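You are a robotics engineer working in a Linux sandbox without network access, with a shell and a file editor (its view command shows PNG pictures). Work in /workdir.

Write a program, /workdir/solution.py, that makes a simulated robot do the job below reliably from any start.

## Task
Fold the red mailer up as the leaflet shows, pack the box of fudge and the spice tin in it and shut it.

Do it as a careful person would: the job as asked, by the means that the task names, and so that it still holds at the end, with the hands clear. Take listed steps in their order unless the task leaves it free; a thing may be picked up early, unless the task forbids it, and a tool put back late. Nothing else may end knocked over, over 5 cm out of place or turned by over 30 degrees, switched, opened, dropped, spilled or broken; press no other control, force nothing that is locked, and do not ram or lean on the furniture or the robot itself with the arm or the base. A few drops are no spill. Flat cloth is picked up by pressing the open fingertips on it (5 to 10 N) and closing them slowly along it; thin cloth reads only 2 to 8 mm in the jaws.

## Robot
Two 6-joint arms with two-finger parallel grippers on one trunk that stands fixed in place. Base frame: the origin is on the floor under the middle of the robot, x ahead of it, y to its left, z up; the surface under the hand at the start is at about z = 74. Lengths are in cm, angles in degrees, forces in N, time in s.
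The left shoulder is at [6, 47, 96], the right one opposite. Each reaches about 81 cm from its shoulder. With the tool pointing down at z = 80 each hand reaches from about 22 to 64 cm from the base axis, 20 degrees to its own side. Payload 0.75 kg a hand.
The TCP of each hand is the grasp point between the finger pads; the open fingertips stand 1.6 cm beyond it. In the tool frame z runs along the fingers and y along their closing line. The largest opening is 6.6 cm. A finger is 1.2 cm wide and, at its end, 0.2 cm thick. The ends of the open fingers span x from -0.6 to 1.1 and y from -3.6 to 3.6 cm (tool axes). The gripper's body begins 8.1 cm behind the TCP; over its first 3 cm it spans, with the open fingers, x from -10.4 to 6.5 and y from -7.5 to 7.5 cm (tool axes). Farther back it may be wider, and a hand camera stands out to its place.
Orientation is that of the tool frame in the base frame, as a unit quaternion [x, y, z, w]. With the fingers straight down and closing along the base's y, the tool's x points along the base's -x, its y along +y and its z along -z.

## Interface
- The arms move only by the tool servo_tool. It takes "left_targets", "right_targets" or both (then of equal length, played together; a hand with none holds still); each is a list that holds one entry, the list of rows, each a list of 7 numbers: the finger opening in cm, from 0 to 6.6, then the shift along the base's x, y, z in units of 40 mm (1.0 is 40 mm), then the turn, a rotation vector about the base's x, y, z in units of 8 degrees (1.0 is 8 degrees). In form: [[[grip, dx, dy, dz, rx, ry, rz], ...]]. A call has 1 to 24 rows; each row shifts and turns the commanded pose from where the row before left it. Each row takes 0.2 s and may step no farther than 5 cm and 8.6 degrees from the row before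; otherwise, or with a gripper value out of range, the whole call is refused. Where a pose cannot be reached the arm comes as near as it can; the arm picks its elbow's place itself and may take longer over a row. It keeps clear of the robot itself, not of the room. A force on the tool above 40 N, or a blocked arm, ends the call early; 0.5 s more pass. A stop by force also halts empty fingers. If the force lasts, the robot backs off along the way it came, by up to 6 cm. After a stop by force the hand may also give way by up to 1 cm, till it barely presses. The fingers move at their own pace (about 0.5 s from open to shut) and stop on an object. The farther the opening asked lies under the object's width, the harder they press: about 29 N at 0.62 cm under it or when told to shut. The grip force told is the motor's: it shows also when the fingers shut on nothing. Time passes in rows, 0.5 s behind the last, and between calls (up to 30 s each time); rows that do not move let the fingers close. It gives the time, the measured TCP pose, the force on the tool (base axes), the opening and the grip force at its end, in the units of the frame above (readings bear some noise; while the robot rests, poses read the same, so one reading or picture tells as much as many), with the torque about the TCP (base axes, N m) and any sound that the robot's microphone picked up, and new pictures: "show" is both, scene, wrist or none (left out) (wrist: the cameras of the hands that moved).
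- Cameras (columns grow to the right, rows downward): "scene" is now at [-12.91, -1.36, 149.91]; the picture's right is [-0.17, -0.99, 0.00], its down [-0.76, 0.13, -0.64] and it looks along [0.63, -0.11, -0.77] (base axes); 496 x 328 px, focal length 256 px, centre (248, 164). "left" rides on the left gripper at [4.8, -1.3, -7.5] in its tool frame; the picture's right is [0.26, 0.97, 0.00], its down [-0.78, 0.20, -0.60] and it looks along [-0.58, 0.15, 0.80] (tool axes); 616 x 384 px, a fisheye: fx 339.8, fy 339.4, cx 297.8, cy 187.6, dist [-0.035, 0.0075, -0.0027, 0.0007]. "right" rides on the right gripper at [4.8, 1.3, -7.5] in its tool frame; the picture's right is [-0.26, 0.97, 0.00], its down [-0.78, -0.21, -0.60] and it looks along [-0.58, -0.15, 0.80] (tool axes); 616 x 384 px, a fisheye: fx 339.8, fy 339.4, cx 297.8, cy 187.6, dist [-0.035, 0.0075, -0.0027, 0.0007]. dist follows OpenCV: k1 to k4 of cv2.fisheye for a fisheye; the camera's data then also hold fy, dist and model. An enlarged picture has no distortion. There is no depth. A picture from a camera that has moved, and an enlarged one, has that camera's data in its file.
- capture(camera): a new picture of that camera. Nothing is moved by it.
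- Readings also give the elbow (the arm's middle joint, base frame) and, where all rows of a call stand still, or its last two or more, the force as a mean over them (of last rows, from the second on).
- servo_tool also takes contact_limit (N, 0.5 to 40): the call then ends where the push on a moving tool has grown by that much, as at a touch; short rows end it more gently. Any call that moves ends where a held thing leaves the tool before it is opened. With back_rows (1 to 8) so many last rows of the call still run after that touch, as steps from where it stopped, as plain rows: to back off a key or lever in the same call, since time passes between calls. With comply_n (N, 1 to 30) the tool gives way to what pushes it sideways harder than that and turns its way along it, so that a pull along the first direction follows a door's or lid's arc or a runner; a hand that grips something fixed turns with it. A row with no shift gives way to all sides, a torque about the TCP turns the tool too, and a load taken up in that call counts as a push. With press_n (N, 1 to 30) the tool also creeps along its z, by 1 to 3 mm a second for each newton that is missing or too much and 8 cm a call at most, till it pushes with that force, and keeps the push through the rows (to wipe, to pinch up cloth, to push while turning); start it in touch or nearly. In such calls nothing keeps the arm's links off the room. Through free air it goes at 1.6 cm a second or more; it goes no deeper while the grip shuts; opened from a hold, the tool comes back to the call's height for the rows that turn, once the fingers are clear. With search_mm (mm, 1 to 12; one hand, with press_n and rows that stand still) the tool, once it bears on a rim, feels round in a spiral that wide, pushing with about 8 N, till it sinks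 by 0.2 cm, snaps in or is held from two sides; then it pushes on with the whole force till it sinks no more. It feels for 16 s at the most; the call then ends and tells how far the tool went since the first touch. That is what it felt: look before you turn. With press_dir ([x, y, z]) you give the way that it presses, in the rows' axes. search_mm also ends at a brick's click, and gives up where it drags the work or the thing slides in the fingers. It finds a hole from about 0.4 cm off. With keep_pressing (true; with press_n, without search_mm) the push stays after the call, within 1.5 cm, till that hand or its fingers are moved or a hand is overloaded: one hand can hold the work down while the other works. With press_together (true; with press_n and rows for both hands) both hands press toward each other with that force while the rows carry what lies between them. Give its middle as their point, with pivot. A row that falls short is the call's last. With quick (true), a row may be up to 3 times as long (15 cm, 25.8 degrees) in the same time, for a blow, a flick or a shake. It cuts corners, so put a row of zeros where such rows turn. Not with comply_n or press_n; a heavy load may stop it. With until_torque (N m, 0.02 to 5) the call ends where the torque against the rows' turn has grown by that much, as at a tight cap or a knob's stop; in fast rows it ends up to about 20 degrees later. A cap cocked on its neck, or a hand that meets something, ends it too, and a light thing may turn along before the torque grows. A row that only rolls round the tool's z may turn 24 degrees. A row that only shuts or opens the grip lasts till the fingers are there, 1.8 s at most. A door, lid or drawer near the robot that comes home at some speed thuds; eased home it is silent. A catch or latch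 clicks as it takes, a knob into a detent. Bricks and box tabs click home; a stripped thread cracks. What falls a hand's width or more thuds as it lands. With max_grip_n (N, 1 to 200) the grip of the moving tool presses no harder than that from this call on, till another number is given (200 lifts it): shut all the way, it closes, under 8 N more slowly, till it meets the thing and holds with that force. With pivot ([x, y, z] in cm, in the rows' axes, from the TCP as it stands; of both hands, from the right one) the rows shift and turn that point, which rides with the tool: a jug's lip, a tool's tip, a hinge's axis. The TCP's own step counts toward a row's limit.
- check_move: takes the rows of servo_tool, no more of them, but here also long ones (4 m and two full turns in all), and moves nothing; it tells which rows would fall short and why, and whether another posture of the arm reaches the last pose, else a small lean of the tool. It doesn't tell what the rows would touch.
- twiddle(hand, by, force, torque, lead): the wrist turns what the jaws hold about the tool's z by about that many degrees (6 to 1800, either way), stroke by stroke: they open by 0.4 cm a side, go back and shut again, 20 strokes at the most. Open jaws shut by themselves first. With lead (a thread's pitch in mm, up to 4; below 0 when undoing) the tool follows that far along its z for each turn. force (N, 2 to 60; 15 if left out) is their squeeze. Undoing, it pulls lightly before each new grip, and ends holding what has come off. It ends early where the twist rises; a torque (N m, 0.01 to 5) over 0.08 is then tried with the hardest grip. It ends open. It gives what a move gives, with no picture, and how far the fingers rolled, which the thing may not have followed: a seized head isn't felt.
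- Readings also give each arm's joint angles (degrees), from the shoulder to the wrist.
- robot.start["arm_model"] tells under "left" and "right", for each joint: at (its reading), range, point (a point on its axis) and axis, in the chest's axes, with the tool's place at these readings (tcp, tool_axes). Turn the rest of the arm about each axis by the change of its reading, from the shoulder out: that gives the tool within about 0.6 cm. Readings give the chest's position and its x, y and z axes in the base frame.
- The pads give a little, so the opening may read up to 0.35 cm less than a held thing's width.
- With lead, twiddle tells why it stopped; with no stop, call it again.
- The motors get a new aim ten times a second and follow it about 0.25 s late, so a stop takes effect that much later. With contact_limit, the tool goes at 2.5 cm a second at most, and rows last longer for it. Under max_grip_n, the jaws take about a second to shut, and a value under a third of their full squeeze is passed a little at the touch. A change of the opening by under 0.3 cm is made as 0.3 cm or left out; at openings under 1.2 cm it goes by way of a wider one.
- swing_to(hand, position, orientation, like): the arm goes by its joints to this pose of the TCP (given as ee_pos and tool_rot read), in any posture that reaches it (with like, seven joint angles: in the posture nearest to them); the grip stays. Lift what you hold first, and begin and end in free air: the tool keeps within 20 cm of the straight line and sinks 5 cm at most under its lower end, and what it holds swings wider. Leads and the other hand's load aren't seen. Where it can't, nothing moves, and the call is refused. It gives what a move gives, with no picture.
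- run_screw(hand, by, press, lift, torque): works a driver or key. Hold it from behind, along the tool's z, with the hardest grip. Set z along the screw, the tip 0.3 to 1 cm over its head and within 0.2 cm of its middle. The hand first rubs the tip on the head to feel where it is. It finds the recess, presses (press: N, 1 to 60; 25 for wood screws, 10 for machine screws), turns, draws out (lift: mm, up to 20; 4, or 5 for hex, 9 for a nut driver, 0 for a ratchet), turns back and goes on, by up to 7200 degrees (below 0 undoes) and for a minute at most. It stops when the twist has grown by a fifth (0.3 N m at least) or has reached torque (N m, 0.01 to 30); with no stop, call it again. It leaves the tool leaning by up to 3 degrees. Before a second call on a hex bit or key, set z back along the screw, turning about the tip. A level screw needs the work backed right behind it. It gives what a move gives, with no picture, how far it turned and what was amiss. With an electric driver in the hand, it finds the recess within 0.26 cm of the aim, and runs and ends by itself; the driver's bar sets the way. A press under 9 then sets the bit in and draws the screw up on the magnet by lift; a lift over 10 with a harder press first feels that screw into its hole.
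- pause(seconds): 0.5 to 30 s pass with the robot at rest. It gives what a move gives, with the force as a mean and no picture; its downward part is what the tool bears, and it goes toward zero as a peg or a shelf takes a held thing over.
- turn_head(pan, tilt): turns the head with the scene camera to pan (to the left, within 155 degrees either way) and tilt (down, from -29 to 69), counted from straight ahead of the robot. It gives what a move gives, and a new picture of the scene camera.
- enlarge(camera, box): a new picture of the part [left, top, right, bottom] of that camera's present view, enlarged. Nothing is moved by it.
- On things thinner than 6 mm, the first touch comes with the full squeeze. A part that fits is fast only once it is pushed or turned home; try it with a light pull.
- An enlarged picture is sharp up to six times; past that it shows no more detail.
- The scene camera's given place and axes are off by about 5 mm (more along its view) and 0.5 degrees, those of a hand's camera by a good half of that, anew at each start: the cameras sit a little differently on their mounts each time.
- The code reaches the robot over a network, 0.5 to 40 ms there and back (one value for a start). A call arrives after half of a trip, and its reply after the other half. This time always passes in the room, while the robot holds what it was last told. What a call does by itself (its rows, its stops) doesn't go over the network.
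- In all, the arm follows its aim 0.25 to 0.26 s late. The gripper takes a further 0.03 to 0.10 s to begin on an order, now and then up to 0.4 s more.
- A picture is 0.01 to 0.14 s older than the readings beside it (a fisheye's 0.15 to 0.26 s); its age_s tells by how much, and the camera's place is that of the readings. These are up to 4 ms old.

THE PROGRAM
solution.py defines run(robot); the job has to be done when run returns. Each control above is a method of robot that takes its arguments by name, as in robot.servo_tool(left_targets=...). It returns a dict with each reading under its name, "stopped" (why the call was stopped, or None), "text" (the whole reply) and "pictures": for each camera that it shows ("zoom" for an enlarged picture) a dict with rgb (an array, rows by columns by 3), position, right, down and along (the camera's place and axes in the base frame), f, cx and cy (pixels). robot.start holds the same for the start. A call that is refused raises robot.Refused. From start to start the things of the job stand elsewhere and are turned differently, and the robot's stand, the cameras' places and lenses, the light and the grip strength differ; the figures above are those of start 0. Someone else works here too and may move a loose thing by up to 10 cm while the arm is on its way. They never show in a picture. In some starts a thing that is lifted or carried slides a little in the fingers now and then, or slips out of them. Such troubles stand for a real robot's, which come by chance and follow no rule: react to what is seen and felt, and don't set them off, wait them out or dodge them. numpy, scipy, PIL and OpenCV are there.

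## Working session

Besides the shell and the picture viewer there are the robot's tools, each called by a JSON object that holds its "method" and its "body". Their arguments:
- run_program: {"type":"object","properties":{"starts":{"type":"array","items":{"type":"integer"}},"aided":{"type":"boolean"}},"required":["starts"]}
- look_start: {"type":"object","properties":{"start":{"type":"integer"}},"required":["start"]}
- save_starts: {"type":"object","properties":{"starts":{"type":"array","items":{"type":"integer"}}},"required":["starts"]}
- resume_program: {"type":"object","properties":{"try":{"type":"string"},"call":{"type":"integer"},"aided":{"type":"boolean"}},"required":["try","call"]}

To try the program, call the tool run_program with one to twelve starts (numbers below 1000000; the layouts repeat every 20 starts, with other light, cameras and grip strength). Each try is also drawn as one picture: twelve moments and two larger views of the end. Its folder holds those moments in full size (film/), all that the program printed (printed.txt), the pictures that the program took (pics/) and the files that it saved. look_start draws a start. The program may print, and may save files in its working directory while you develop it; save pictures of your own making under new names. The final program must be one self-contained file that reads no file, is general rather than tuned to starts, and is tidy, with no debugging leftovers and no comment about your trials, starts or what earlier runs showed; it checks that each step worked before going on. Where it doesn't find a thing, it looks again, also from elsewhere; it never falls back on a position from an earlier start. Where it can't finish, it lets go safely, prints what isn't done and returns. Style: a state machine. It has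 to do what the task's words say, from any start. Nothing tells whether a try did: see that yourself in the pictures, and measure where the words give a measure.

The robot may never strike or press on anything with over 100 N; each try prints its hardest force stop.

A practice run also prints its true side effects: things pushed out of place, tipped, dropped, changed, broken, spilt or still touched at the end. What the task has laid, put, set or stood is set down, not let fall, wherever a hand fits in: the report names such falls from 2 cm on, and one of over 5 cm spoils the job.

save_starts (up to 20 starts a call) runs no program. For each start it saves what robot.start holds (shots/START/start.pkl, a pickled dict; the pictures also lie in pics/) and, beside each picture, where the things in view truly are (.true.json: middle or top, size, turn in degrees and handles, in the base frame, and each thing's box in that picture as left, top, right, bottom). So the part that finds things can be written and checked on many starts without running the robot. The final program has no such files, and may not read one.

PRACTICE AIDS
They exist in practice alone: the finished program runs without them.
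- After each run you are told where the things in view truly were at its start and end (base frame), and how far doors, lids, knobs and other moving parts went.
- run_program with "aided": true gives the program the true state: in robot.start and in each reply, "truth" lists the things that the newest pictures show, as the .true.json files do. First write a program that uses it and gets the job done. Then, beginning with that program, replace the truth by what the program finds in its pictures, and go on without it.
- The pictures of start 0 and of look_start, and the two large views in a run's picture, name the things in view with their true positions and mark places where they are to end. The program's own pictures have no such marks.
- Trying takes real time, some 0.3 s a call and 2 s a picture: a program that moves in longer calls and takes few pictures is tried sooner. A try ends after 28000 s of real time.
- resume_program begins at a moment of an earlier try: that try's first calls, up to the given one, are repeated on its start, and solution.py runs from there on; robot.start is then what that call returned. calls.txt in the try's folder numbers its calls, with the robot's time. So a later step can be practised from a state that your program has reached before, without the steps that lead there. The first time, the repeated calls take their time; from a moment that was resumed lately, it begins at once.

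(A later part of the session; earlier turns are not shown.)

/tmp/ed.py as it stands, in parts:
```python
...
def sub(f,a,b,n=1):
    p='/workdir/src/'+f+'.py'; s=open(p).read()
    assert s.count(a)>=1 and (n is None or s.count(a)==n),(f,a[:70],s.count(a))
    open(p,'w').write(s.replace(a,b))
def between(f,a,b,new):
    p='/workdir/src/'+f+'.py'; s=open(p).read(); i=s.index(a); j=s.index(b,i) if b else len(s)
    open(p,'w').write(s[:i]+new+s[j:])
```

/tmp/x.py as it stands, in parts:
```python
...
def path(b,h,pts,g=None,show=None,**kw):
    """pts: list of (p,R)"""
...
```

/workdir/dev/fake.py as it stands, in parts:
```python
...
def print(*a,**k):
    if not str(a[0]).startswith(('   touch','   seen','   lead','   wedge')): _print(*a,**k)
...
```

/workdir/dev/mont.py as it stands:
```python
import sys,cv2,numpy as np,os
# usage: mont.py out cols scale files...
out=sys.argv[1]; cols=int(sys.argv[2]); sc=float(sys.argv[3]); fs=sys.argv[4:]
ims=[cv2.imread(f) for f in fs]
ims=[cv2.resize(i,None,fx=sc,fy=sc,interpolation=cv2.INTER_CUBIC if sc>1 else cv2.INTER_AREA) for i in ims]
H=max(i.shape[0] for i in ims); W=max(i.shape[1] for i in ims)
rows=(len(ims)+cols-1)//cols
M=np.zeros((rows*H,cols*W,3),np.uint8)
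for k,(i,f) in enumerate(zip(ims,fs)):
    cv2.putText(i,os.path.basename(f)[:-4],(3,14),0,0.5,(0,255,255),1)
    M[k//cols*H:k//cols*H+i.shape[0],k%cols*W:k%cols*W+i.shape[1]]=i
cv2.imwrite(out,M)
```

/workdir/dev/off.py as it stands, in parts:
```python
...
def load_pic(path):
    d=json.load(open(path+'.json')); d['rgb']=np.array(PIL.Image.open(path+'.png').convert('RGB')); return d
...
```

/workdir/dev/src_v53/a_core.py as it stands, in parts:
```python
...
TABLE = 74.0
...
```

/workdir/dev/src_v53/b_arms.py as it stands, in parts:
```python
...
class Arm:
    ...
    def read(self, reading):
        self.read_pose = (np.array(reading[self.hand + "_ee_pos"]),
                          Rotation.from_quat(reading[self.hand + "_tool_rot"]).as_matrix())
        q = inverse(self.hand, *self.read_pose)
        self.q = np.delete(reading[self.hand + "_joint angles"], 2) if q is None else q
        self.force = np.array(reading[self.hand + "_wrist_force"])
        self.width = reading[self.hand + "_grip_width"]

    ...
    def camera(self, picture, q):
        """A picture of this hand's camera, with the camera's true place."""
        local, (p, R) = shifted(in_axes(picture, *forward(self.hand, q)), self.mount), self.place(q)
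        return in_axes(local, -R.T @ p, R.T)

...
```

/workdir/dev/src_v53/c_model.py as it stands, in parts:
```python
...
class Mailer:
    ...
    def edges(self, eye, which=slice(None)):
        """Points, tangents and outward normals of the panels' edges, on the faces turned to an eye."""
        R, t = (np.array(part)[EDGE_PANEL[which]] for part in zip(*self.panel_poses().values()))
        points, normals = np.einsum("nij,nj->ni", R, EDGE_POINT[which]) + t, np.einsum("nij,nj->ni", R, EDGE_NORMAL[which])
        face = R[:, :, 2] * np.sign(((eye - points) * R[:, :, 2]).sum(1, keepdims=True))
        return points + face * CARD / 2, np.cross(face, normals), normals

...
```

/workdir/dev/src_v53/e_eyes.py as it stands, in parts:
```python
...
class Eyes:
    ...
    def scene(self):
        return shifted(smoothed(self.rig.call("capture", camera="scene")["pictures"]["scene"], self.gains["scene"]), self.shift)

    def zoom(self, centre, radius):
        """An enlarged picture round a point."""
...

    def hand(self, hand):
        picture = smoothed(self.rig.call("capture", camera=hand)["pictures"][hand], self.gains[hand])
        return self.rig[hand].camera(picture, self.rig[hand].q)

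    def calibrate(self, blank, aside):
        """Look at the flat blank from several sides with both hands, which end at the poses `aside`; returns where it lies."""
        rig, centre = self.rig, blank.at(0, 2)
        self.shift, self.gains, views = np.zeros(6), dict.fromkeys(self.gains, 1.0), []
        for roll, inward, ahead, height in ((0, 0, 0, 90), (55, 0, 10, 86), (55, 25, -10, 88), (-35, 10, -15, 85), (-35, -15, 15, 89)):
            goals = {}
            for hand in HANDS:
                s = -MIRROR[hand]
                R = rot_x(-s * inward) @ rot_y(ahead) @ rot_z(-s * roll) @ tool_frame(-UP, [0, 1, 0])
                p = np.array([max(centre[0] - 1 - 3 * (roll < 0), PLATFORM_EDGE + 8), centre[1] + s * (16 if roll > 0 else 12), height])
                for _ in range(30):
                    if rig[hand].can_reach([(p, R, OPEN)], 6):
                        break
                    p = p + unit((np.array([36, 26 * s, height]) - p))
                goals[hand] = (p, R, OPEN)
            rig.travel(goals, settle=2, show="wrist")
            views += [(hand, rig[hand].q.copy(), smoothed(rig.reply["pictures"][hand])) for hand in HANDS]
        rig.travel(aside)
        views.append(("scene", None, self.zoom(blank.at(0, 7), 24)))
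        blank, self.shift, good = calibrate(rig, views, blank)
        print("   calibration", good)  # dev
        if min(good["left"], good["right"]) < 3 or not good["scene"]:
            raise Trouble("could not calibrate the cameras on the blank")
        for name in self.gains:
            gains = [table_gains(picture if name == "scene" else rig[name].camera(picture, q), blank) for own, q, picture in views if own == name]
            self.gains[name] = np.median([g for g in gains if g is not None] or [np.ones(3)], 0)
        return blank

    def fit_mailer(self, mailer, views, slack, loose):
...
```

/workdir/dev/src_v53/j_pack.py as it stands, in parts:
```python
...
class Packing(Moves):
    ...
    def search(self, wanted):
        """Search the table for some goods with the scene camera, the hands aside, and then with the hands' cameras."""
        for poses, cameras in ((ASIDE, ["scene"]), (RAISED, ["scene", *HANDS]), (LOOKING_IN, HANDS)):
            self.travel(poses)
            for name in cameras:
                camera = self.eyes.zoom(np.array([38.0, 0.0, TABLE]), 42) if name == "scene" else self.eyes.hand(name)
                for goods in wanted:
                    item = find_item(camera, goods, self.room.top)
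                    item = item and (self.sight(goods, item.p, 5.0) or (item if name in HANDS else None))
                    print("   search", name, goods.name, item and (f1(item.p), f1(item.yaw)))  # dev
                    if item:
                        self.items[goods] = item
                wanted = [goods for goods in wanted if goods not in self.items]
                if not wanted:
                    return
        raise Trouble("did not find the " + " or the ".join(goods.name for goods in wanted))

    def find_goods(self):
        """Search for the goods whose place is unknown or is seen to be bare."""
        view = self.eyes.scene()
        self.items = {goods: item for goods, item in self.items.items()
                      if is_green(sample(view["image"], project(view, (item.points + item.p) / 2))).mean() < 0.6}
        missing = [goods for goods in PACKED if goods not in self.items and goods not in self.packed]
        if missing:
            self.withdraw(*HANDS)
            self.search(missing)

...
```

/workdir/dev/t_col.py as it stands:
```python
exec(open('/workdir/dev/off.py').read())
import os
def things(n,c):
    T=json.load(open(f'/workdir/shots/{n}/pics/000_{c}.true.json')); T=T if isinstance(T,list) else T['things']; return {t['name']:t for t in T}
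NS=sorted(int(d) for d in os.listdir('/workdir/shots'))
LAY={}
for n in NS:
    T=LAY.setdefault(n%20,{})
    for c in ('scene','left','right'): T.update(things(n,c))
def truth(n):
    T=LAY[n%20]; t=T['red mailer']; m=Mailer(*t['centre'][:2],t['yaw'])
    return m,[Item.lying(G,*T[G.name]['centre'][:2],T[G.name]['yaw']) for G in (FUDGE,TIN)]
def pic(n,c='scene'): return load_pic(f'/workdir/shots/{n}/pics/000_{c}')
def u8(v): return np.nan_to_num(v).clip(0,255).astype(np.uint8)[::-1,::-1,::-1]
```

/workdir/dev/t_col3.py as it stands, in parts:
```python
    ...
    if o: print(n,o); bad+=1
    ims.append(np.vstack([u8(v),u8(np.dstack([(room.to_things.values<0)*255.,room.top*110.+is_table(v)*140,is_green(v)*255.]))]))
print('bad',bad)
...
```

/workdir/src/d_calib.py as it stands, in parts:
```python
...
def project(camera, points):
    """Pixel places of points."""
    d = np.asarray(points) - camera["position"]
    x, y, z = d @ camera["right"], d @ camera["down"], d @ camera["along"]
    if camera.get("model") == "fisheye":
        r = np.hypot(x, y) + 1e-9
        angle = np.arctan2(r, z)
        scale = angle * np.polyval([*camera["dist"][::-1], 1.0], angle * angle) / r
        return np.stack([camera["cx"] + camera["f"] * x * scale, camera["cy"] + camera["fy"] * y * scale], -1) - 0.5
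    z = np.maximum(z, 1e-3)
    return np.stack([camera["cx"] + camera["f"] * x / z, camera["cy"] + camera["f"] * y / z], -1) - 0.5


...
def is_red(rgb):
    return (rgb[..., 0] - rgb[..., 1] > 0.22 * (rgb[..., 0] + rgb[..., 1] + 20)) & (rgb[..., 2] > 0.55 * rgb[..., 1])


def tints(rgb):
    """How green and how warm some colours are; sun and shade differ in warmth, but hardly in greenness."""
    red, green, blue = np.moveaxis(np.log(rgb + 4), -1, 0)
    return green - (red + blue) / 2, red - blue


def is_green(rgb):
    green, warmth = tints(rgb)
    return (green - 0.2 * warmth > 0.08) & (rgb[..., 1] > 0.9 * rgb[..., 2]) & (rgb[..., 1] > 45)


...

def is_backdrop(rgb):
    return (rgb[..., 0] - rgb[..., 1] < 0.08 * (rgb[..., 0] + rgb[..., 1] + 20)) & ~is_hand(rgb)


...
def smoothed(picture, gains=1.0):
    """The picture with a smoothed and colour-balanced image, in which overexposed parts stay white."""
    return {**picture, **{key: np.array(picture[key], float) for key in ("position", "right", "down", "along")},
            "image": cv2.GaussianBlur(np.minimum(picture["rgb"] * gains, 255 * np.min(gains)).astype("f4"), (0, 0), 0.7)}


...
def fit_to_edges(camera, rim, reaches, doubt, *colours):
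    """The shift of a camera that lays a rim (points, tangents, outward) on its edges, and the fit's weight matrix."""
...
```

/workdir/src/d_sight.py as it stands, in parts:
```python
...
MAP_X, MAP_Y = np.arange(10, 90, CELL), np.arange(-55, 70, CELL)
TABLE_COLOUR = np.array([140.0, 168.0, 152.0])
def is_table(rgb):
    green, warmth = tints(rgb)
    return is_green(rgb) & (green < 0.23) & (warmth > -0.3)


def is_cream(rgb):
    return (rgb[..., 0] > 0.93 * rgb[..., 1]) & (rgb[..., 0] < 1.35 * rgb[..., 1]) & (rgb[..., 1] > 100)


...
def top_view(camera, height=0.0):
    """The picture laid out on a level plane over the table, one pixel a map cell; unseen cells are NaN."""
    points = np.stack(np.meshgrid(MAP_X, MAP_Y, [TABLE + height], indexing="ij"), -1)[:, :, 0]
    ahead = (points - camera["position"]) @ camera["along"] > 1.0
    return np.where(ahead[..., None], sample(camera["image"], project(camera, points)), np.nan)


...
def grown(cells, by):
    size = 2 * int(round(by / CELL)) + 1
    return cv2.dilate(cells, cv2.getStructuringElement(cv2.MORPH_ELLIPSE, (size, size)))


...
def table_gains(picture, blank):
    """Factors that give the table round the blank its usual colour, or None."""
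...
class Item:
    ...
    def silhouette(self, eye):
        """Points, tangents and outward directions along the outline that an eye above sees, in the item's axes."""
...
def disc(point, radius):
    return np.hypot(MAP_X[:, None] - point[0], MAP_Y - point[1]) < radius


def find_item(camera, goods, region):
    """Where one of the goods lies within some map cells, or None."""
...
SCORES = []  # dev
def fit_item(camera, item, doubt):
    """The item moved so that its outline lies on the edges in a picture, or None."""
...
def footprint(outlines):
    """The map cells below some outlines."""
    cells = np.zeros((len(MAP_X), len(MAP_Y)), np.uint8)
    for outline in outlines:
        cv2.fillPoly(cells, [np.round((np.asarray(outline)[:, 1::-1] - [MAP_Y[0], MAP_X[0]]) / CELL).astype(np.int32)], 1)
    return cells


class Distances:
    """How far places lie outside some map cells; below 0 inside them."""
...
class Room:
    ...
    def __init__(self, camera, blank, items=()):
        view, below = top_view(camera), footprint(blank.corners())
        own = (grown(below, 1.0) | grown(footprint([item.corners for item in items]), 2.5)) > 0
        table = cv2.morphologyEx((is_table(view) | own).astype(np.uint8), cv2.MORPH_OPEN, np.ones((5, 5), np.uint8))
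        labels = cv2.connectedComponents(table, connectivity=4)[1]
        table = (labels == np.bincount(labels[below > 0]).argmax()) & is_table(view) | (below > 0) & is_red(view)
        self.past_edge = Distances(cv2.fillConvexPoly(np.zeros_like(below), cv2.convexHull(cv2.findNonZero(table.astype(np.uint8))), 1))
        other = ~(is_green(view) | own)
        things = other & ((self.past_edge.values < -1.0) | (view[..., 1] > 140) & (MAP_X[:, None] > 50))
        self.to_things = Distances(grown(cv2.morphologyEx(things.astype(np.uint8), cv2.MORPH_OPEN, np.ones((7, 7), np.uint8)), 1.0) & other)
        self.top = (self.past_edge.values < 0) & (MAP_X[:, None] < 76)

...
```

View /tmp/m.png

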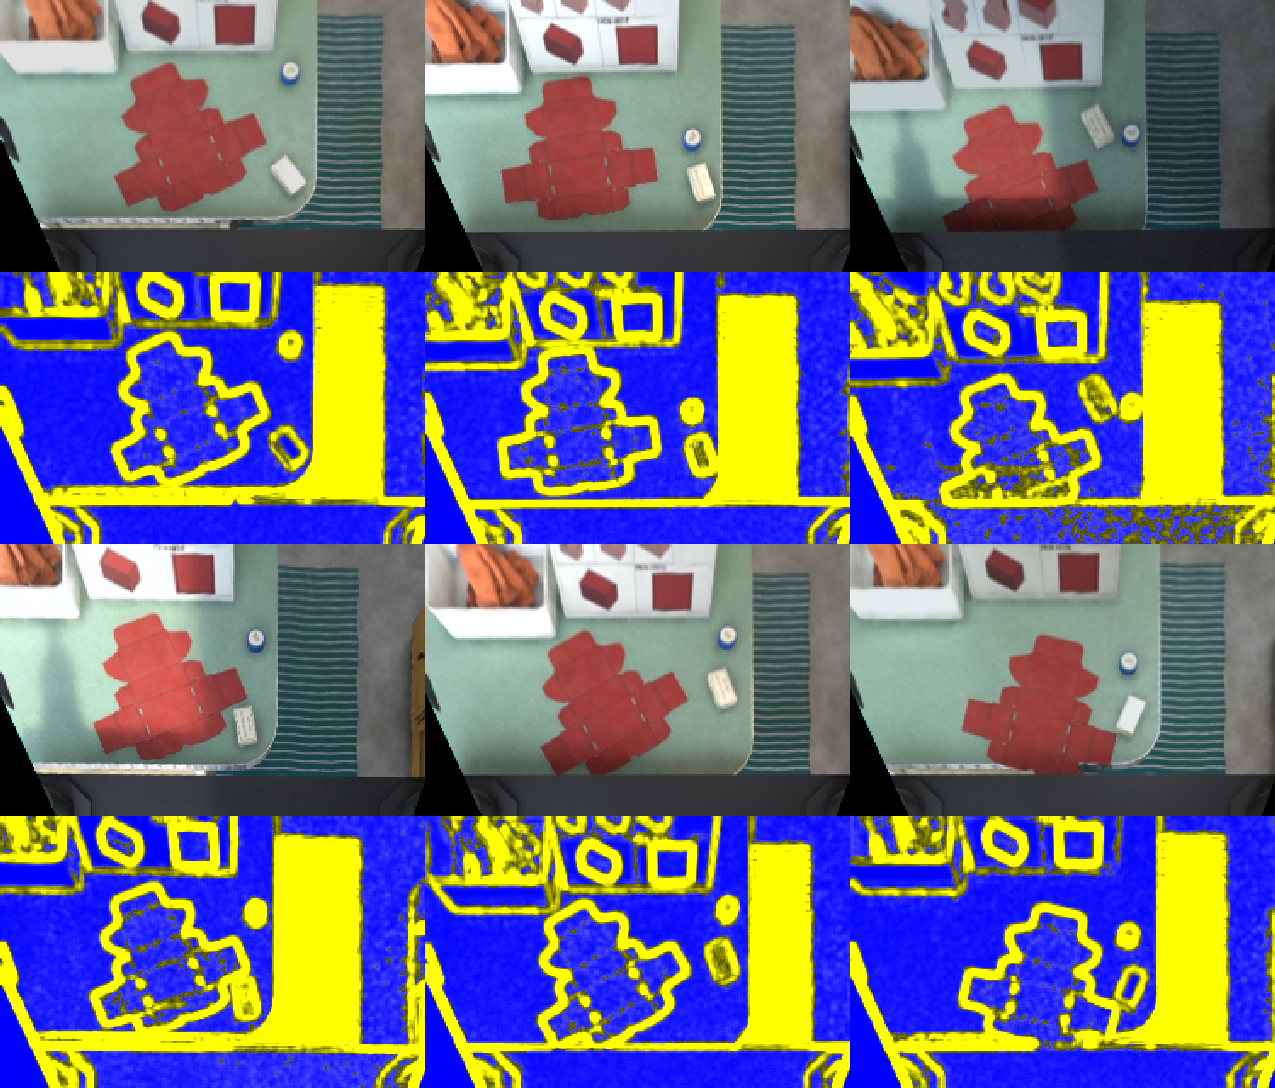

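```bash
cd /workdir; cat > /tmp/e.py <<'E'
exec(open('/workdir/dev/ed.py').read())
between('d_sight','def is_table(rgb):','def is_cream(rgb):','''def is_even(view):
    """Which cells of a map show no pattern and no sharp edge."""
    light = np.log(np.nan_to_num(view[..., 1]) + 4).astype("f4")
    return cv2.blur(np.abs(light - cv2.blur(light, (5, 5))), (3, 3)) < 0.035


''')
print(open('/workdir/src/d_sight.py').read()[:900])
E
python3 /tmp/e.py; cat dev/ed.py
```

```text
# --------------------------------------------------------------------------
# Finding the blank, the free table and the things to pack
# --------------------------------------------------------------------------
CELL = 0.5
MAP_X, MAP_Y = np.arange(10, 90, CELL), np.arange(-55, 70, CELL)
TABLE_COLOUR = np.array([140.0, 168.0, 152.0])


def is_even(view):
    """Which cells of a map show no pattern and no sharp edge."""
    light = np.log(np.nan_to_num(view[..., 1]) + 4).astype("f4")
    return cv2.blur(np.abs(light - cv2.blur(light, (5, 5))), (3, 3)) < 0.035


def is_cream(rgb):
    return (rgb[..., 0] > 0.93 * rgb[..., 1]) & (rgb[..., 0] < 1.35 * rgb[..., 1]) & (rgb[..., 1] > 100)


def is_blue(rgb):
    return (rgb[..., 2] > 1.22 * rgb[..., 1] + 6) & (rgb[..., 2] > 1.3 * rgb[..., 0])


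def shade(rgb):
    """Hue and brightness, on scales that do not depend on the exposure."""
    log
import sys
def sub(f,a,b,n=1):
    p='/workdir/src/'+f+'.py'; s=open(p).read()
    assert s.count(a)>=1 and (n is None or s.count(a)==n),(f,a[:70],s.count(a))
    open(p,'w').write(s.replace(a,b))
def between(f,a,b,new):
    p='/workdir/src/'+f+'.py'; s=open(p).read(); i=s.index(a); j=s.index(b,i) if b else len(s)
    open(p,'w').write(s[:i]+new+s[j:])
```

```bash
cd /workdir; cat > /tmp/e.py <<'E'
exec(open('/workdir/dev/ed.py').read())
between('d_sight','        own = (grown(below, 1.0)','        things = other','''        own = grown(below, 1.0) | grown(footprint([item.corners for item in items]), 2.5)
        green = is_green(view) | (view[..., 1] > 0.98 * camera["image"].max()) & (view[..., 1] > 1.04 * view[..., 0])
        bare = cv2.morphologyEx((green & is_even(view)).astype(np.uint8), cv2.MORPH_OPEN, np.ones((4, 4), np.uint8))
        labels = cv2.connectedComponents(bare | grown(own, 2.0), connectivity=4)[1]
        table = (grown(bare * (labels == np.bincount(labels[below > 0]).argmax()), 1.0) > 0) & green | (below > 0) & is_red(view)
        self.past_edge = Distances(cv2.fillConvexPoly(np.zeros_like(below), cv2.convexHull(cv2.findNonZero(table.astype(np.uint8))), 1))
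        other = ~green & (own == 0)
''')
sub('d_sight','np.ones((4, 4), np.uint8)','np.ones((5, 5), np.uint8)')
sub('e_eyes','''    def hand(self, hand):''','''    def overview(self):
        return self.zoom(np.array([38.0, 0.0, TABLE]), 42)

    def hand(self, hand):''')
between('e_eyes','        blank, self.shift, good = calibrate','        print("   calibration"','''        for name in self.gains:
            gains = [table_gains(picture, blank) for own, _, picture in views if own == name]
            self.gains[name] = np.median([g for g in gains if g is not None] or [np.ones(3)], 0)
        blank, self.shift, good = calibrate(rig, [(name, q, smoothed(picture, self.gains[name])) for name, q, picture in views], blank)
''')
between('e_eyes','''        for name in self.gains:
            gains = [table_gains(picture if''','        return blank\n','')
sub('j_pack','self.eyes.zoom(np.array([38.0, 0.0, TABLE]), 42) if','self.eyes.overview() if')
sub('l_job','''        view = self.eyes.scene()
        self.room, self.items''','''        view = self.eyes.overview()
        self.room, self.items''')
E
python3 /tmp/e.py; sed -i 's/room.top\*110.+is_table(v)\*140/room.top*200./' dev/t_col2.py dev/t_col3.py; sed -i "s/over>15/over>12/" dev/t_col2.py; python3 dev/t_col3.py > /tmp/a.txt & python3 dev/t_col2.py > /tmp/b.txt; wait; cat /tmp/a.txt; echo; cat /tmp/b.txt; sed -n 28,58p src/e_eyes.py
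```

```text
40 runs
23  over 5
49  over 10
63  over 5
122  missed 12
123  over 5
129  over 10
149  over 10
156  missed 243
158  missed 31
bad 9

4  e tin None sc 0.33 hid 0.0
7  e tin None sc 0.42 hid 0.0
13  e tin (-2.6 0.1 0.0) sc 0.97 hid 0.1
18  missed 25
156  missed 238
217  missed 32
237  missed 48
239  e tin None sc 0.41 hid 0.0
242  missed 78
243  fudge (36.0 51.6 0.0) sc 0.90 hid 0.0
246  missed 59
249  missed 174
250  missed 48
251  over 284
259  missed 18
263  missed 20 e tin None sc 0.36 hid 0.0
269  fudge None sc 0.64 hid 0.0
274  missed 42
275  missed 19
289  missed 13
bad 20
        picture = self.rig.call("enlarge", camera="scene", box=[int(round(b)) for b in box])["pictures"]["zoom"]
        return shifted(smoothed(picture, self.gains["scene"]), self.shift)

    def overview(self):
        return self.zoom(np.array([38.0, 0.0, TABLE]), 42)

    def hand(self, hand):
        picture = smoothed(self.rig.call("capture", camera=hand)["pictures"][hand], self.gains[hand])
        return self.rig[hand].camera(picture, self.rig[hand].q)

    def calibrate(self, blank, aside):
        """Look at the flat blank from several sides with both hands, which end at the poses `aside`; returns where it lies."""
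        rig, centre = self.rig, blank.at(0, 2)
        self.shift, self.gains, views = np.zeros(6), dict.fromkeys(self.gains, 1.0), []
        for roll, inward, ahead, height in ((0, 0, 0, 90), (55, 0, 10, 86), (55, 25, -10, 88), (-35, 10, -15, 85), (-35, -15, 15, 89)):
            goals = {}
            for hand in HANDS:
                s = -MIRROR[hand]
                R = rot_x(-s * inward) @ rot_y(ahead) @ rot_z(-s * roll) @ tool_frame(-UP, [0, 1, 0])
                p = np.array([max(centre[0] - 1 - 3 * (roll < 0), PLATFORM_EDGE + 8), centre[1] + s * (16 if roll > 0 else 12), height])
                for _ in range(30):
                    if rig[hand].can_reach([(p, R, OPEN)], 6):
                        break
                    p = p + unit((np.array([36, 26 * s, height]) - p))
                goals[hand] = (p, R, OPEN)
            rig.travel(goals, settle=2, show="wrist")
            views += [(hand, rig[hand].q.copy(), smoothed(rig.reply["pictures"][hand])) for hand in HANDS]
        rig.travel(aside)
        views.append(("scene", None, self.zoom(blank.at(0, 7), 24)))
        for name in self.gains:
            gains = [table_gains(picture, blank) for own, _, picture in views if own == name]
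```

```bash
cd /workdir; cat > /tmp/e.py <<'E'
exec(open('/workdir/dev/ed.py').read())
sub('d_sight','''        green = is_green(view) | (view[..., 1] > 0.98 * camera["image"].max()) & (view[..., 1] > 1.04 * view[..., 0])
''','''        green, glare = is_green(view), (view[..., 1] > 0.98 * camera["image"].max()) & (view[..., 1] > 1.045 * view[..., 0])
''')
sub('d_sight','other = ~green & (own == 0)','other = ~(green | glare) & (own == 0)')
sub('d_sight','(view[..., 1] > 140) & (MAP_X[:, None] > 50))','(view.max(-1) > 95) & (MAP_X[:, None] > 50))')
E
python3 /tmp/e.py; python3 dev/t_col3.py > /tmp/a.txt & python3 dev/t_col2.py > /tmp/b.txt; wait; cat /tmp/a.txt; echo; cat /tmp/b.txt;  python3 dev/t_col2.py 243 251 231 260 284 202 228 250 8 11 12 241 >/dev/null
```

```text
40 runs
23  over 5
49  over 10
63  over 5
123  over 5
129  over 10
149  over 10
156  missed 242
158  missed 18
bad 8

4  e tin None sc 0.33 hid 0.0
7  e tin None sc 0.42 hid 0.0
13  e tin (-2.6 0.1 0.0) sc 0.97 hid 0.1
156  missed 241
231  lost 82
237  missed 38
239  e tin None sc 0.41 hid 0.0
242  missed 16
243  fudge (36.0 51.6 0.0) sc 0.90 hid 0.0
246  missed 36
249  missed 142
250  missed 22
260  lost 51
263  missed 16 e tin None sc 0.36 hid 0.0
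269  fudge None sc 0.64 hid 0.0
274  missed 33
bad 16
```

View /tmp/m.png

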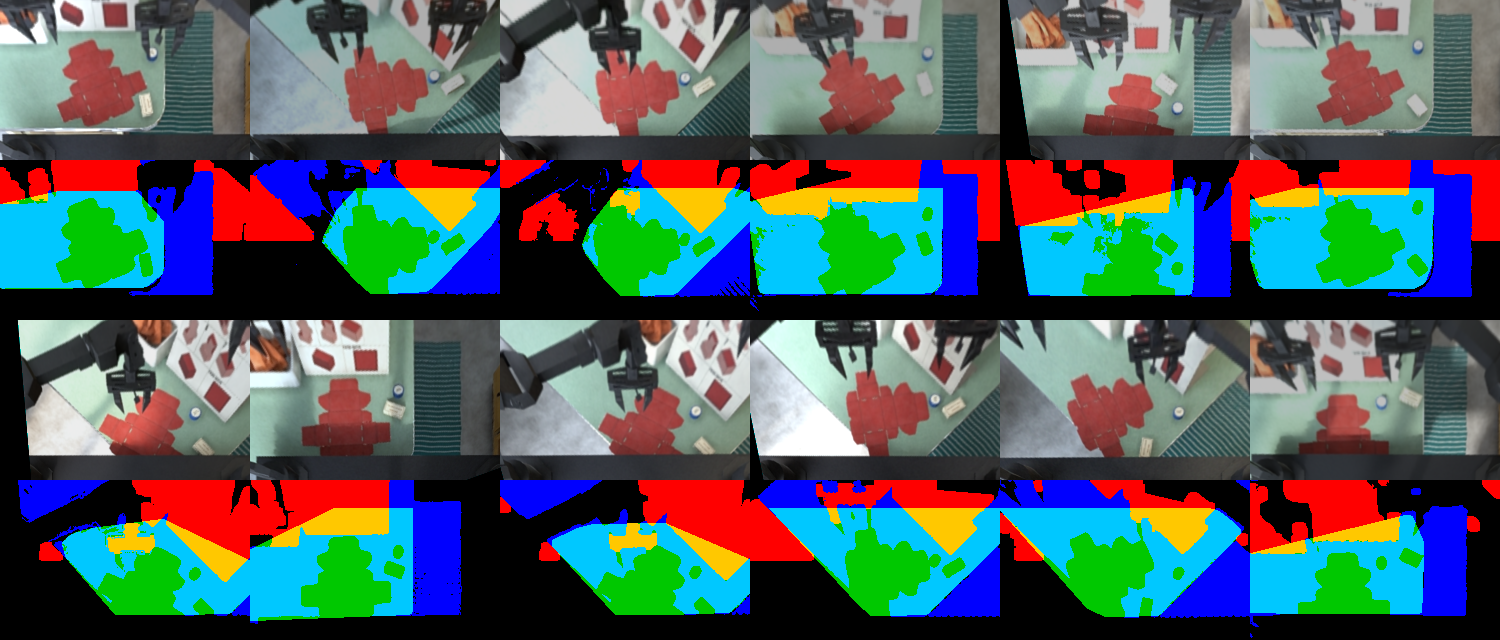

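```bash
cd /workdir; cat > /tmp/c6.py <<'E'
exec(open('/workdir/dev/t_col.py').read())
M=pickle.load(open('/tmp/M.pkl','rb'))
for n in (156,249,237,246,274,284,260,228):
    m,items=truth(n); p=pic(n); g=table_gains(smoothed(p),m); cam=smoothed(p,g); v=top_view(cam); mx=cam['image'].max()
    for k in ('white','table'):
        c=v[M[n%20][k]]; c=c[c.max(-1)>90]; gr,w=tints(c); cl=c[:,1]>0.98*mx
        print(n,k,g,'max',round(mx),'green',is_green(c).mean().round(2),'clipped',cl.mean().round(2),'glare',(cl&(c[:,1]>1.045*c[:,0])).mean().round(2),np.median(c,0),np.percentile(gr-0.2*w,[5,50,95]), np.median(c[cl],0) if cl.any() else '')
E
python3 /tmp/c6.py
```

```text
156 white [0.84 0.94 1.03] max 214 green 0.01 clipped 0.85 glare 0.85 [197.12 213.84 213.96] [0.04 0.05 0.06] [197.44 213.88 213.96]
156 table [0.84 0.94 1.03] max 214 green 1.0 clipped 0.0 glare 0.0 [129.   162.39 151.03] [0.15 0.17 0.2 ] 
249 white [1.03 1.09 1.14] max 263 green 0.0 clipped 0.68 glare 0.65 [247.05 260.12 263.23] [0.02 0.03 0.04] [247.57 260.61 263.28]
249 table [1.03 1.09 1.14] max 263 green 1.0 clipped 0.0 glare 0.0 [149.62 185.02 168.76] [0.16 0.17 0.19] 
237 white [0.99 1.06 1.09] max 253 green 0.0 clipped 0.42 glare 0.4 [221.54 233.98 234.27] [0.03 0.03 0.05] [241.23 253.2  253.2 ]
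237 table [0.99 1.06 1.09] max 253 green 1.0 clipped 0.0 glare 0.0 [145.3  179.73 165.35] [0.15 0.17 0.18] 
246 white [1.24 1.27 1.3 ] max 317 green 0.01 clipped 0.21 glare 0.04 [247.19 258.06 265.53] [-0.    0.02  0.05] [306.13 316.43 316.65]
246 table [1.24 1.27 1.3 ] max 317 green 1.0 clipped 0.0 glare 0.0 [149.89 185.1  173.69] [0.14 0.16 0.17] 
274 white [0.94 1.04 1.07] max 239 green 0.0 clipped 0.52 glare 0.05 [226.48 236.47 237.58] [0.   0.03 0.05] [238.57 239.41 239.41]
274 table [0.94 1.04 1.07] max 239 green 1.0 clipped 0.0 glare 0.0 [143.09 176.8  163.3 ] [0.15 0.17 0.19] 
284 white [0.79 0.85 0.87] max 202 green 0.0 clipped 0.92 glare 0.0 [201.52 202.09 202.09] [0.   0.   0.01] [201.57 202.09 202.09]
284 table [0.79 0.85 0.87] max 202 green 0.86 clipped 0.38 glare 0.38 [155.2  190.01 174.82] [0.06 0.16 0.18] [179.05 202.09 193.79]
260 white [0.68 0.72 0.75] max 174 green 0.0 clipped 0.89 glare 0.0 [173.39 173.67 173.67] [0.   0.   0.02] [173.43 173.67 173.67]
260 table [0.68 0.72 0.75] max 174 green 0.92 clipped 0.57 glare 0.57 [142.19 172.05 155.97] [0.07 0.15 0.18] [148.57 173.67 167.14]
228 white [0.97 0.98 0.99] max 249 green 0.0 clipped 0.05 glare 0.0 [217.92 221.93 219.44] [-0.02  0.02  0.02] [247.94 248.52 248.55]
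228 table [0.97 0.98 0.99] max 249 green 0.98 clipped 0.25 glare 0.25 [154.71 183.15 163.81] [0.09 0.15 0.17] [221.52 245.93 221.7 ]
```

```bash
cd /workdir; cat > /tmp/e.py <<'E'
exec(open('/workdir/dev/ed.py').read())
sub('d_sight','''        green, glare = is_green(view), (view[..., 1] > 0.98 * camera["image"].max()) & (view[..., 1] > 1.045 * view[..., 0])
''','''        green = is_green(view)
''')
sub('d_sight','other = ~(green | glare) & (own == 0)','other = ~green & (own == 0)')
E
python3 /tmp/e.py; cat > dev/t_col4.py <<'E'
# fit_to_blank on calibration views of old runs and on the start pictures
exec(open('/workdir/dev/t_col.py').read())
import warnings; warnings.simplefilter('ignore')
OUT=sys.argv[1]
if OUT=='backdrop':
    def fit_to_blank(camera, blank, reaches=(45, 40, 30, 20, 12, 8, 5, 4, 4), doubt=(3, 3, 3, 6, 6, 6)):
        rim = blank.edges(camera["position"], blank.silhouette(camera["position"]))
        return fit_to_edges(camera, rim, reaches, doubt, is_red, is_backdrop, redness)
runs={int(d.split('start')[-1]):d for d in sorted(glob.glob('/workdir/runs/05[0-9]_start*'))}
for n,d in runs.items():
    m,_=truth(n); o=f'{n:4d}'
    z=sorted(glob.glob(d+'/pics/0[01]*_zoom.json'))[0]; k=int(os.path.basename(z)[:3])
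    for c in ('left','right','zoom'):
        ps=[load_pic(f[:-5]) for f in sorted(glob.glob(d+f'/pics/0[01]*_{c}.json')) if 0<int(os.path.basename(f)[:3])<=k]
        gs=[g for g in (table_gains(smoothed(p),m) for p in ps) if g is not None]; g=np.median(gs,0) if gs else np.ones(3)
        o+=f' | {len(gs)} '+''.join('+' if fit_to_blank(smoothed(p,g),m,*([(24, 16, 12, 8, 5, 4), [2.0] * 6] if c=='zoom' else [])) else '-' for p in ps)
    print(o)
E
python3 dev/t_col4.py green > /tmp/a.txt & python3 dev/t_col4.py backdrop > /tmp/b.txt; wait; paste /tmp/a.txt /tmp/b.txt
```

```text
 100 | 5 +++++ | 5 +++++ | 1 +	 100 | 5 +++++ | 5 +++++ | 1 +Traceback (most recent call last):
  File "/workdir/dev/t_col4.py", line 12, in <module>
    z=sorted(glob.glob(d+'/pics/0[01]*_zoom.json'))[0]; k=int(os.path.basename(z)[:3])
      ~~~~~~~~~~~~~~~~~~~~~~~~~~~~~~~~~~~~~~~~~~~~~^^^
IndexError: list index out of range
Traceback (most recent call last):
  File "/workdir/dev/t_col4.py", line 12, in <module>
    z=sorted(glob.glob(d+'/pics/0[01]*_zoom.json'))[0]; k=int(os.path.basename(z)[:3])
      ~~~~~~~~~~~~~~~~~~~~~~~~~~~~~~~~~~~~~~~~~~~~~^^^
IndexError: list index out of range
```

```bash
cd /workdir; sed -i "s|runs/05\[0-9\]_start\*'))}|runs/05[0-9]_start*')) if glob.glob(d+'/pics/0[01]*_zoom.json')}|" dev/t_col4.py; python3 dev/t_col4.py green > /tmp/a.txt & python3 dev/t_col4.py backdrop > /tmp/b.txt; wait; paste /tmp/a.txt /tmp/b.txt
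```

```text
 100 | 5 +++++ | 5 +++++ | 1 +	 100 | 5 +++++ | 5 +++++ | 1 +
 102 | 5 +++++ | 5 ++++- | 1 +	 102 | 5 +++++ | 5 ++++- | 1 +
 104 | 5 +++++ | 5 +++++ | 1 +	 104 | 5 +++++ | 5 +++++ | 1 +
 105 | 5 +++++ | 5 +++++ | 1 +	 105 | 5 +++++ | 5 +++++ | 1 +
 106 | 5 +++++ | 5 +++++ | 1 +	 106 | 5 +++++ | 5 +++++ | 1 +
 107 | 5 +++++ | 5 ++++- | 1 +	 107 | 5 +++++ | 5 ++++- | 1 +
 110 | 5 +++++ | 5 ++++- | 1 +	 110 | 5 +++++ | 5 ++++- | 1 +
 111 | 5 ++++- | 5 +++++ | 1 +	 111 | 5 ++++- | 5 +++++ | 1 +
 112 | 5 ++++- | 5 ++++- | 1 +	 112 | 5 +++++ | 5 ++++- | 1 +
 114 | 5 +++++ | 5 +++++ | 1 +	 114 | 5 +++++ | 5 +++++ | 1 +
 117 | 5 +++++ | 4 ++++- | 1 +	 117 | 5 +++++ | 4 ++++- | 1 +
 121 | 5 +++++ | 5 +++++ | 1 +	 121 | 5 +++++ | 5 +++++ | 1 +
 122 | 5 +++++ | 5 ++++- | 1 +	 122 | 5 +++++ | 5 ++++- | 1 +
 123 | 5 +++++ | 4 ++++- | 1 +	 123 | 5 +++++ | 4 ++++- | 1 +
 125 | 5 +++++ | 5 +++++ | 1 +	 125 | 5 +++++ | 5 +++++ | 1 +
 126 | 5 +++++ | 5 +++++ | 1 +	 126 | 5 +++++ | 5 +++++ | 1 +
 127 | 5 +++++ | 5 +++++ | 1 +	 127 | 5 +++++ | 5 +++++ | 1 +
 129 | 5 +++++ | 5 +++++ | 1 +	 129 | 5 +++++ | 5 +++++ | 1 +
 131 | 5 ++++- | 5 +++++ | 1 +	 131 | 5 ++++- | 5 +++++ | 1 +
 134 | 5 +++++ | 5 +++++ | 1 +	 134 | 5 +++++ | 5 +++++ | 1 +
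 135 | 5 +++++ | 5 +++++ | 1 +	 135 | 5 +++++ | 5 +++++ | 1 +
 141 | 5 +++++ | 5 +++++ | 1 +	 141 | 5 +++++ | 5 +++++ | 1 +
 145 | 5 +++++ | 5 +++++ | 1 +	 145 | 5 +++++ | 5 +++++ | 1 +
 140 | 5 +++++ | 5 ++++- | 1 +	 140 | 5 +++++ | 5 ++++- | 1 +
 144 | 5 +++++ | 5 +++++ | 1 +	 144 | 5 +++++ | 5 +++++ | 1 +
 148 | 4 ++++- | 5 +++++ | 1 +	 148 | 4 +++++ | 5 +++++ | 1 +
 149 | 5 +++++ | 5 +++++ | 1 +	 149 | 5 +++++ | 5 +++++ | 1 +
 150 | 5 +++++ | 5 +++++ | 1 +	 150 | 5 +++++ | 5 +++++ | 1 +
 152 | 5 ++++- | 5 ++++- | 1 +	 152 | 5 ++++- | 5 ++++- | 1 +
 153 | 5 +++++ | 5 +++++ | 1 +	 153 | 5 +++++ | 5 +++++ | 1 +
 154 | 5 +++++ | 5 +++++ | 1 +	 154 | 5 +++++ | 5 +++++ | 1 +
 156 | 5 ++++- | 5 +++++ | 1 +	 156 | 5 ++++- | 5 +++++ | 1 +
 157 | 5 +++++ | 4 ++++- | 1 +	 157 | 5 +++++ | 4 ++++- | 1 +
 158 | 5 +++++ | 5 +++++ | 1 +	 158 | 5 +++++ | 5 +++++ | 1 +
 159 | 5 +++++ | 5 +++++ | 1 +	 159 | 5 +++++ | 5 +++++ | 1 +
```

```bash
cd /workdir; cat > /tmp/e.py <<'E'
exec(open('/workdir/dev/ed.py').read())
sub('d_sight','''    return (rgb[..., 0] > 0.93 * rgb[..., 1]) & (rgb[..., 0] < 1.35 * rgb[..., 1]) & (rgb[..., 1] > 100)''','''    return (rgb[..., 0] > 0.89 * rgb[..., 1]) & (rgb[..., 0] < 1.35 * rgb[..., 1]) & (rgb[..., 1] > 100) & ~is_green(rgb)''')
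E
python3 /tmp/e.py; cat > dev/t_col5.py <<'E'
s=open('/workdir/dev/off.py').read()
import sys
if sys.argv[1]=='old': s=s.replace('/workdir/src/','/workdir/dev/src_v53/')
exec(s); exec(open('/workdir/dev/t_col.py').read().split('\n',1)[1])
import warnings; warnings.simplefilter('ignore')
res={}
for n in NS:
    m,items=truth(n); p=pic(n,'right'); cam=smoothed(p)
    c=cam['image'][::4,::4].reshape(-1,3); l=np.log(c+4); gr=l[:,1]-(l[:,0]+l[:,2])/2; c=c[(gr>0.07)&(gr<0.2)&(abs(l[:,0]-l[:,2])<0.3)&(c[:,1]>110)&(c[:,1]<250)]
    g=table_gains(cam,m)
    if g is None: g=TABLE_COLOUR/np.median(c,0)
    cam=smoothed(p,g)
    for it in items:
        if it.goods.name not in things(n,'right'): continue
        s=find_item(cam,it.goods,disc(it.p,7)); sc=SCORES[-1][0]; f=s and fit_item(cam,s,[0.8,0.8,0.6,0,0,8])
        res[n,it.goods.name]=(sc,s is not None,f and np.r_[f.p,f.yaw])
pickle.dump(res,open(f'/tmp/r_{sys.argv[1]}.pkl','wb'))
E
python3 dev/t_col5.py old & python3 dev/t_col5.py new; wait; python3 - <<'E'
import pickle,numpy as np
np.set_printoptions(precision=2,suppress=True)
a,b=[pickle.load(open(f'/tmp/r_{k}.pkl','rb')) for k in ('old','new')]
for name in ('box of fudge','spice tin'):
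    ks=[k for k in a if k[1]==name]
    for r in (a,b): print(name,len(ks),'found',sum(r[k][1] for k in ks),'fit',sum(r[k][2] is not None for k in ks))
    d=np.array([b[k][2]-a[k][2] for k in ks if a[k][2] is not None and b[k][2] is not None]); d[:,3]=(d[:,3]+90)%180-90
    print(np.percentile(np.abs(d),[50,90,100],axis=0))
    print([(k[0],round(a[k][0],2),round(b[k][0],2),a[k][2] is not None,b[k][2] is not None) for k in ks if (a[k][2] is None)!=(b[k][2] is None)])
    print('both fail',[(k[0],round(b[k][0],2)) for k in ks if a[k][2] is None and b[k][2] is None])
E
```

```text
box of fudge 120 found 75 fit 75
box of fudge 120 found 76 fit 76
[[0.   0.   0.   0.  ]
 [0.01 0.   0.02 0.02]
 [0.1  0.01 0.19 0.04]]
[(225, 0.92, 0.5, True, False), (243, 0.12, 1.05, False, True), (297, 0.12, 1.22, False, True)]
both fail [(2, 0.07), (8, 0.14), (12, 0.14), (16, 0.0), (159, 0.0), (200, 0.0), (202, 0.0), (203, 0.05), (207, 0.0), (208, 0.09), (212, 0.14), (219, 0.0), (221, 0.0), (222, 0.0), (223, 0.0), (227, 0.35), (228, 0.14), (230, 0.0), (232, 0.14), (235, 0.0), (242, 0.0), (248, 0.14), (250, 0.0), (252, 0.41), (253, 0.51), (255, 0.0), (256, 0.0), (258, 0.0), (260, 0.0), (262, 0.5), (263, 0.0), (268, 0.15), (272, 0.34), (276, 0.0), (278, 0.31), (280, 0.01), (281, 0.45), (282, 0.16), (286, 0.0), (287, 0.0), (288, 0.51), (292, 0.15), (295, 0.0)]
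spice tin 120 found 84 fit 84
spice tin 120 found 87 fit 87
[[0.   0.   0.   0.  ]
 [0.05 0.01 0.1  0.  ]
 [0.39 0.07 0.58 0.  ]]
[(243, 0.33, 1.1, False, True), (251, 0.55, 1.13, False, True), (297, 0.31, 1.12, False, True)]
both fail [(2, 0.0), (16, 0.11), (159, 0.0), (200, 0.0), (202, 0.0), (203, 0.11), (204, 0.11), (207, 0.0), (219, 0.0), (221, 0.0), (222, 0.0), (223, 0.0), (225, 0.0), (227, 0.0), (230, 0.0), (234, 0.32), (235, 0.0), (242, 0.0), (250, 0.0), (253, 0.0), (255, 0.0), (256, 0.0), (258, 0.0), (260, 0.01), (262, 0.09), (263, 0.0), (276, 0.0), (280, 0.02), (281, 0.0), (282, 0.04), (286, 0.0), (287, 0.0), (295, 0.0)]
```

```bash
cd /workdir; python3 dev/mont.py /tmp/m.png 3 0.7 $(for n in 225 243 297 253 262 281 288 234 204; do echo shots/$n/pics/000_right.png; done)
```

```text
(no output)
```

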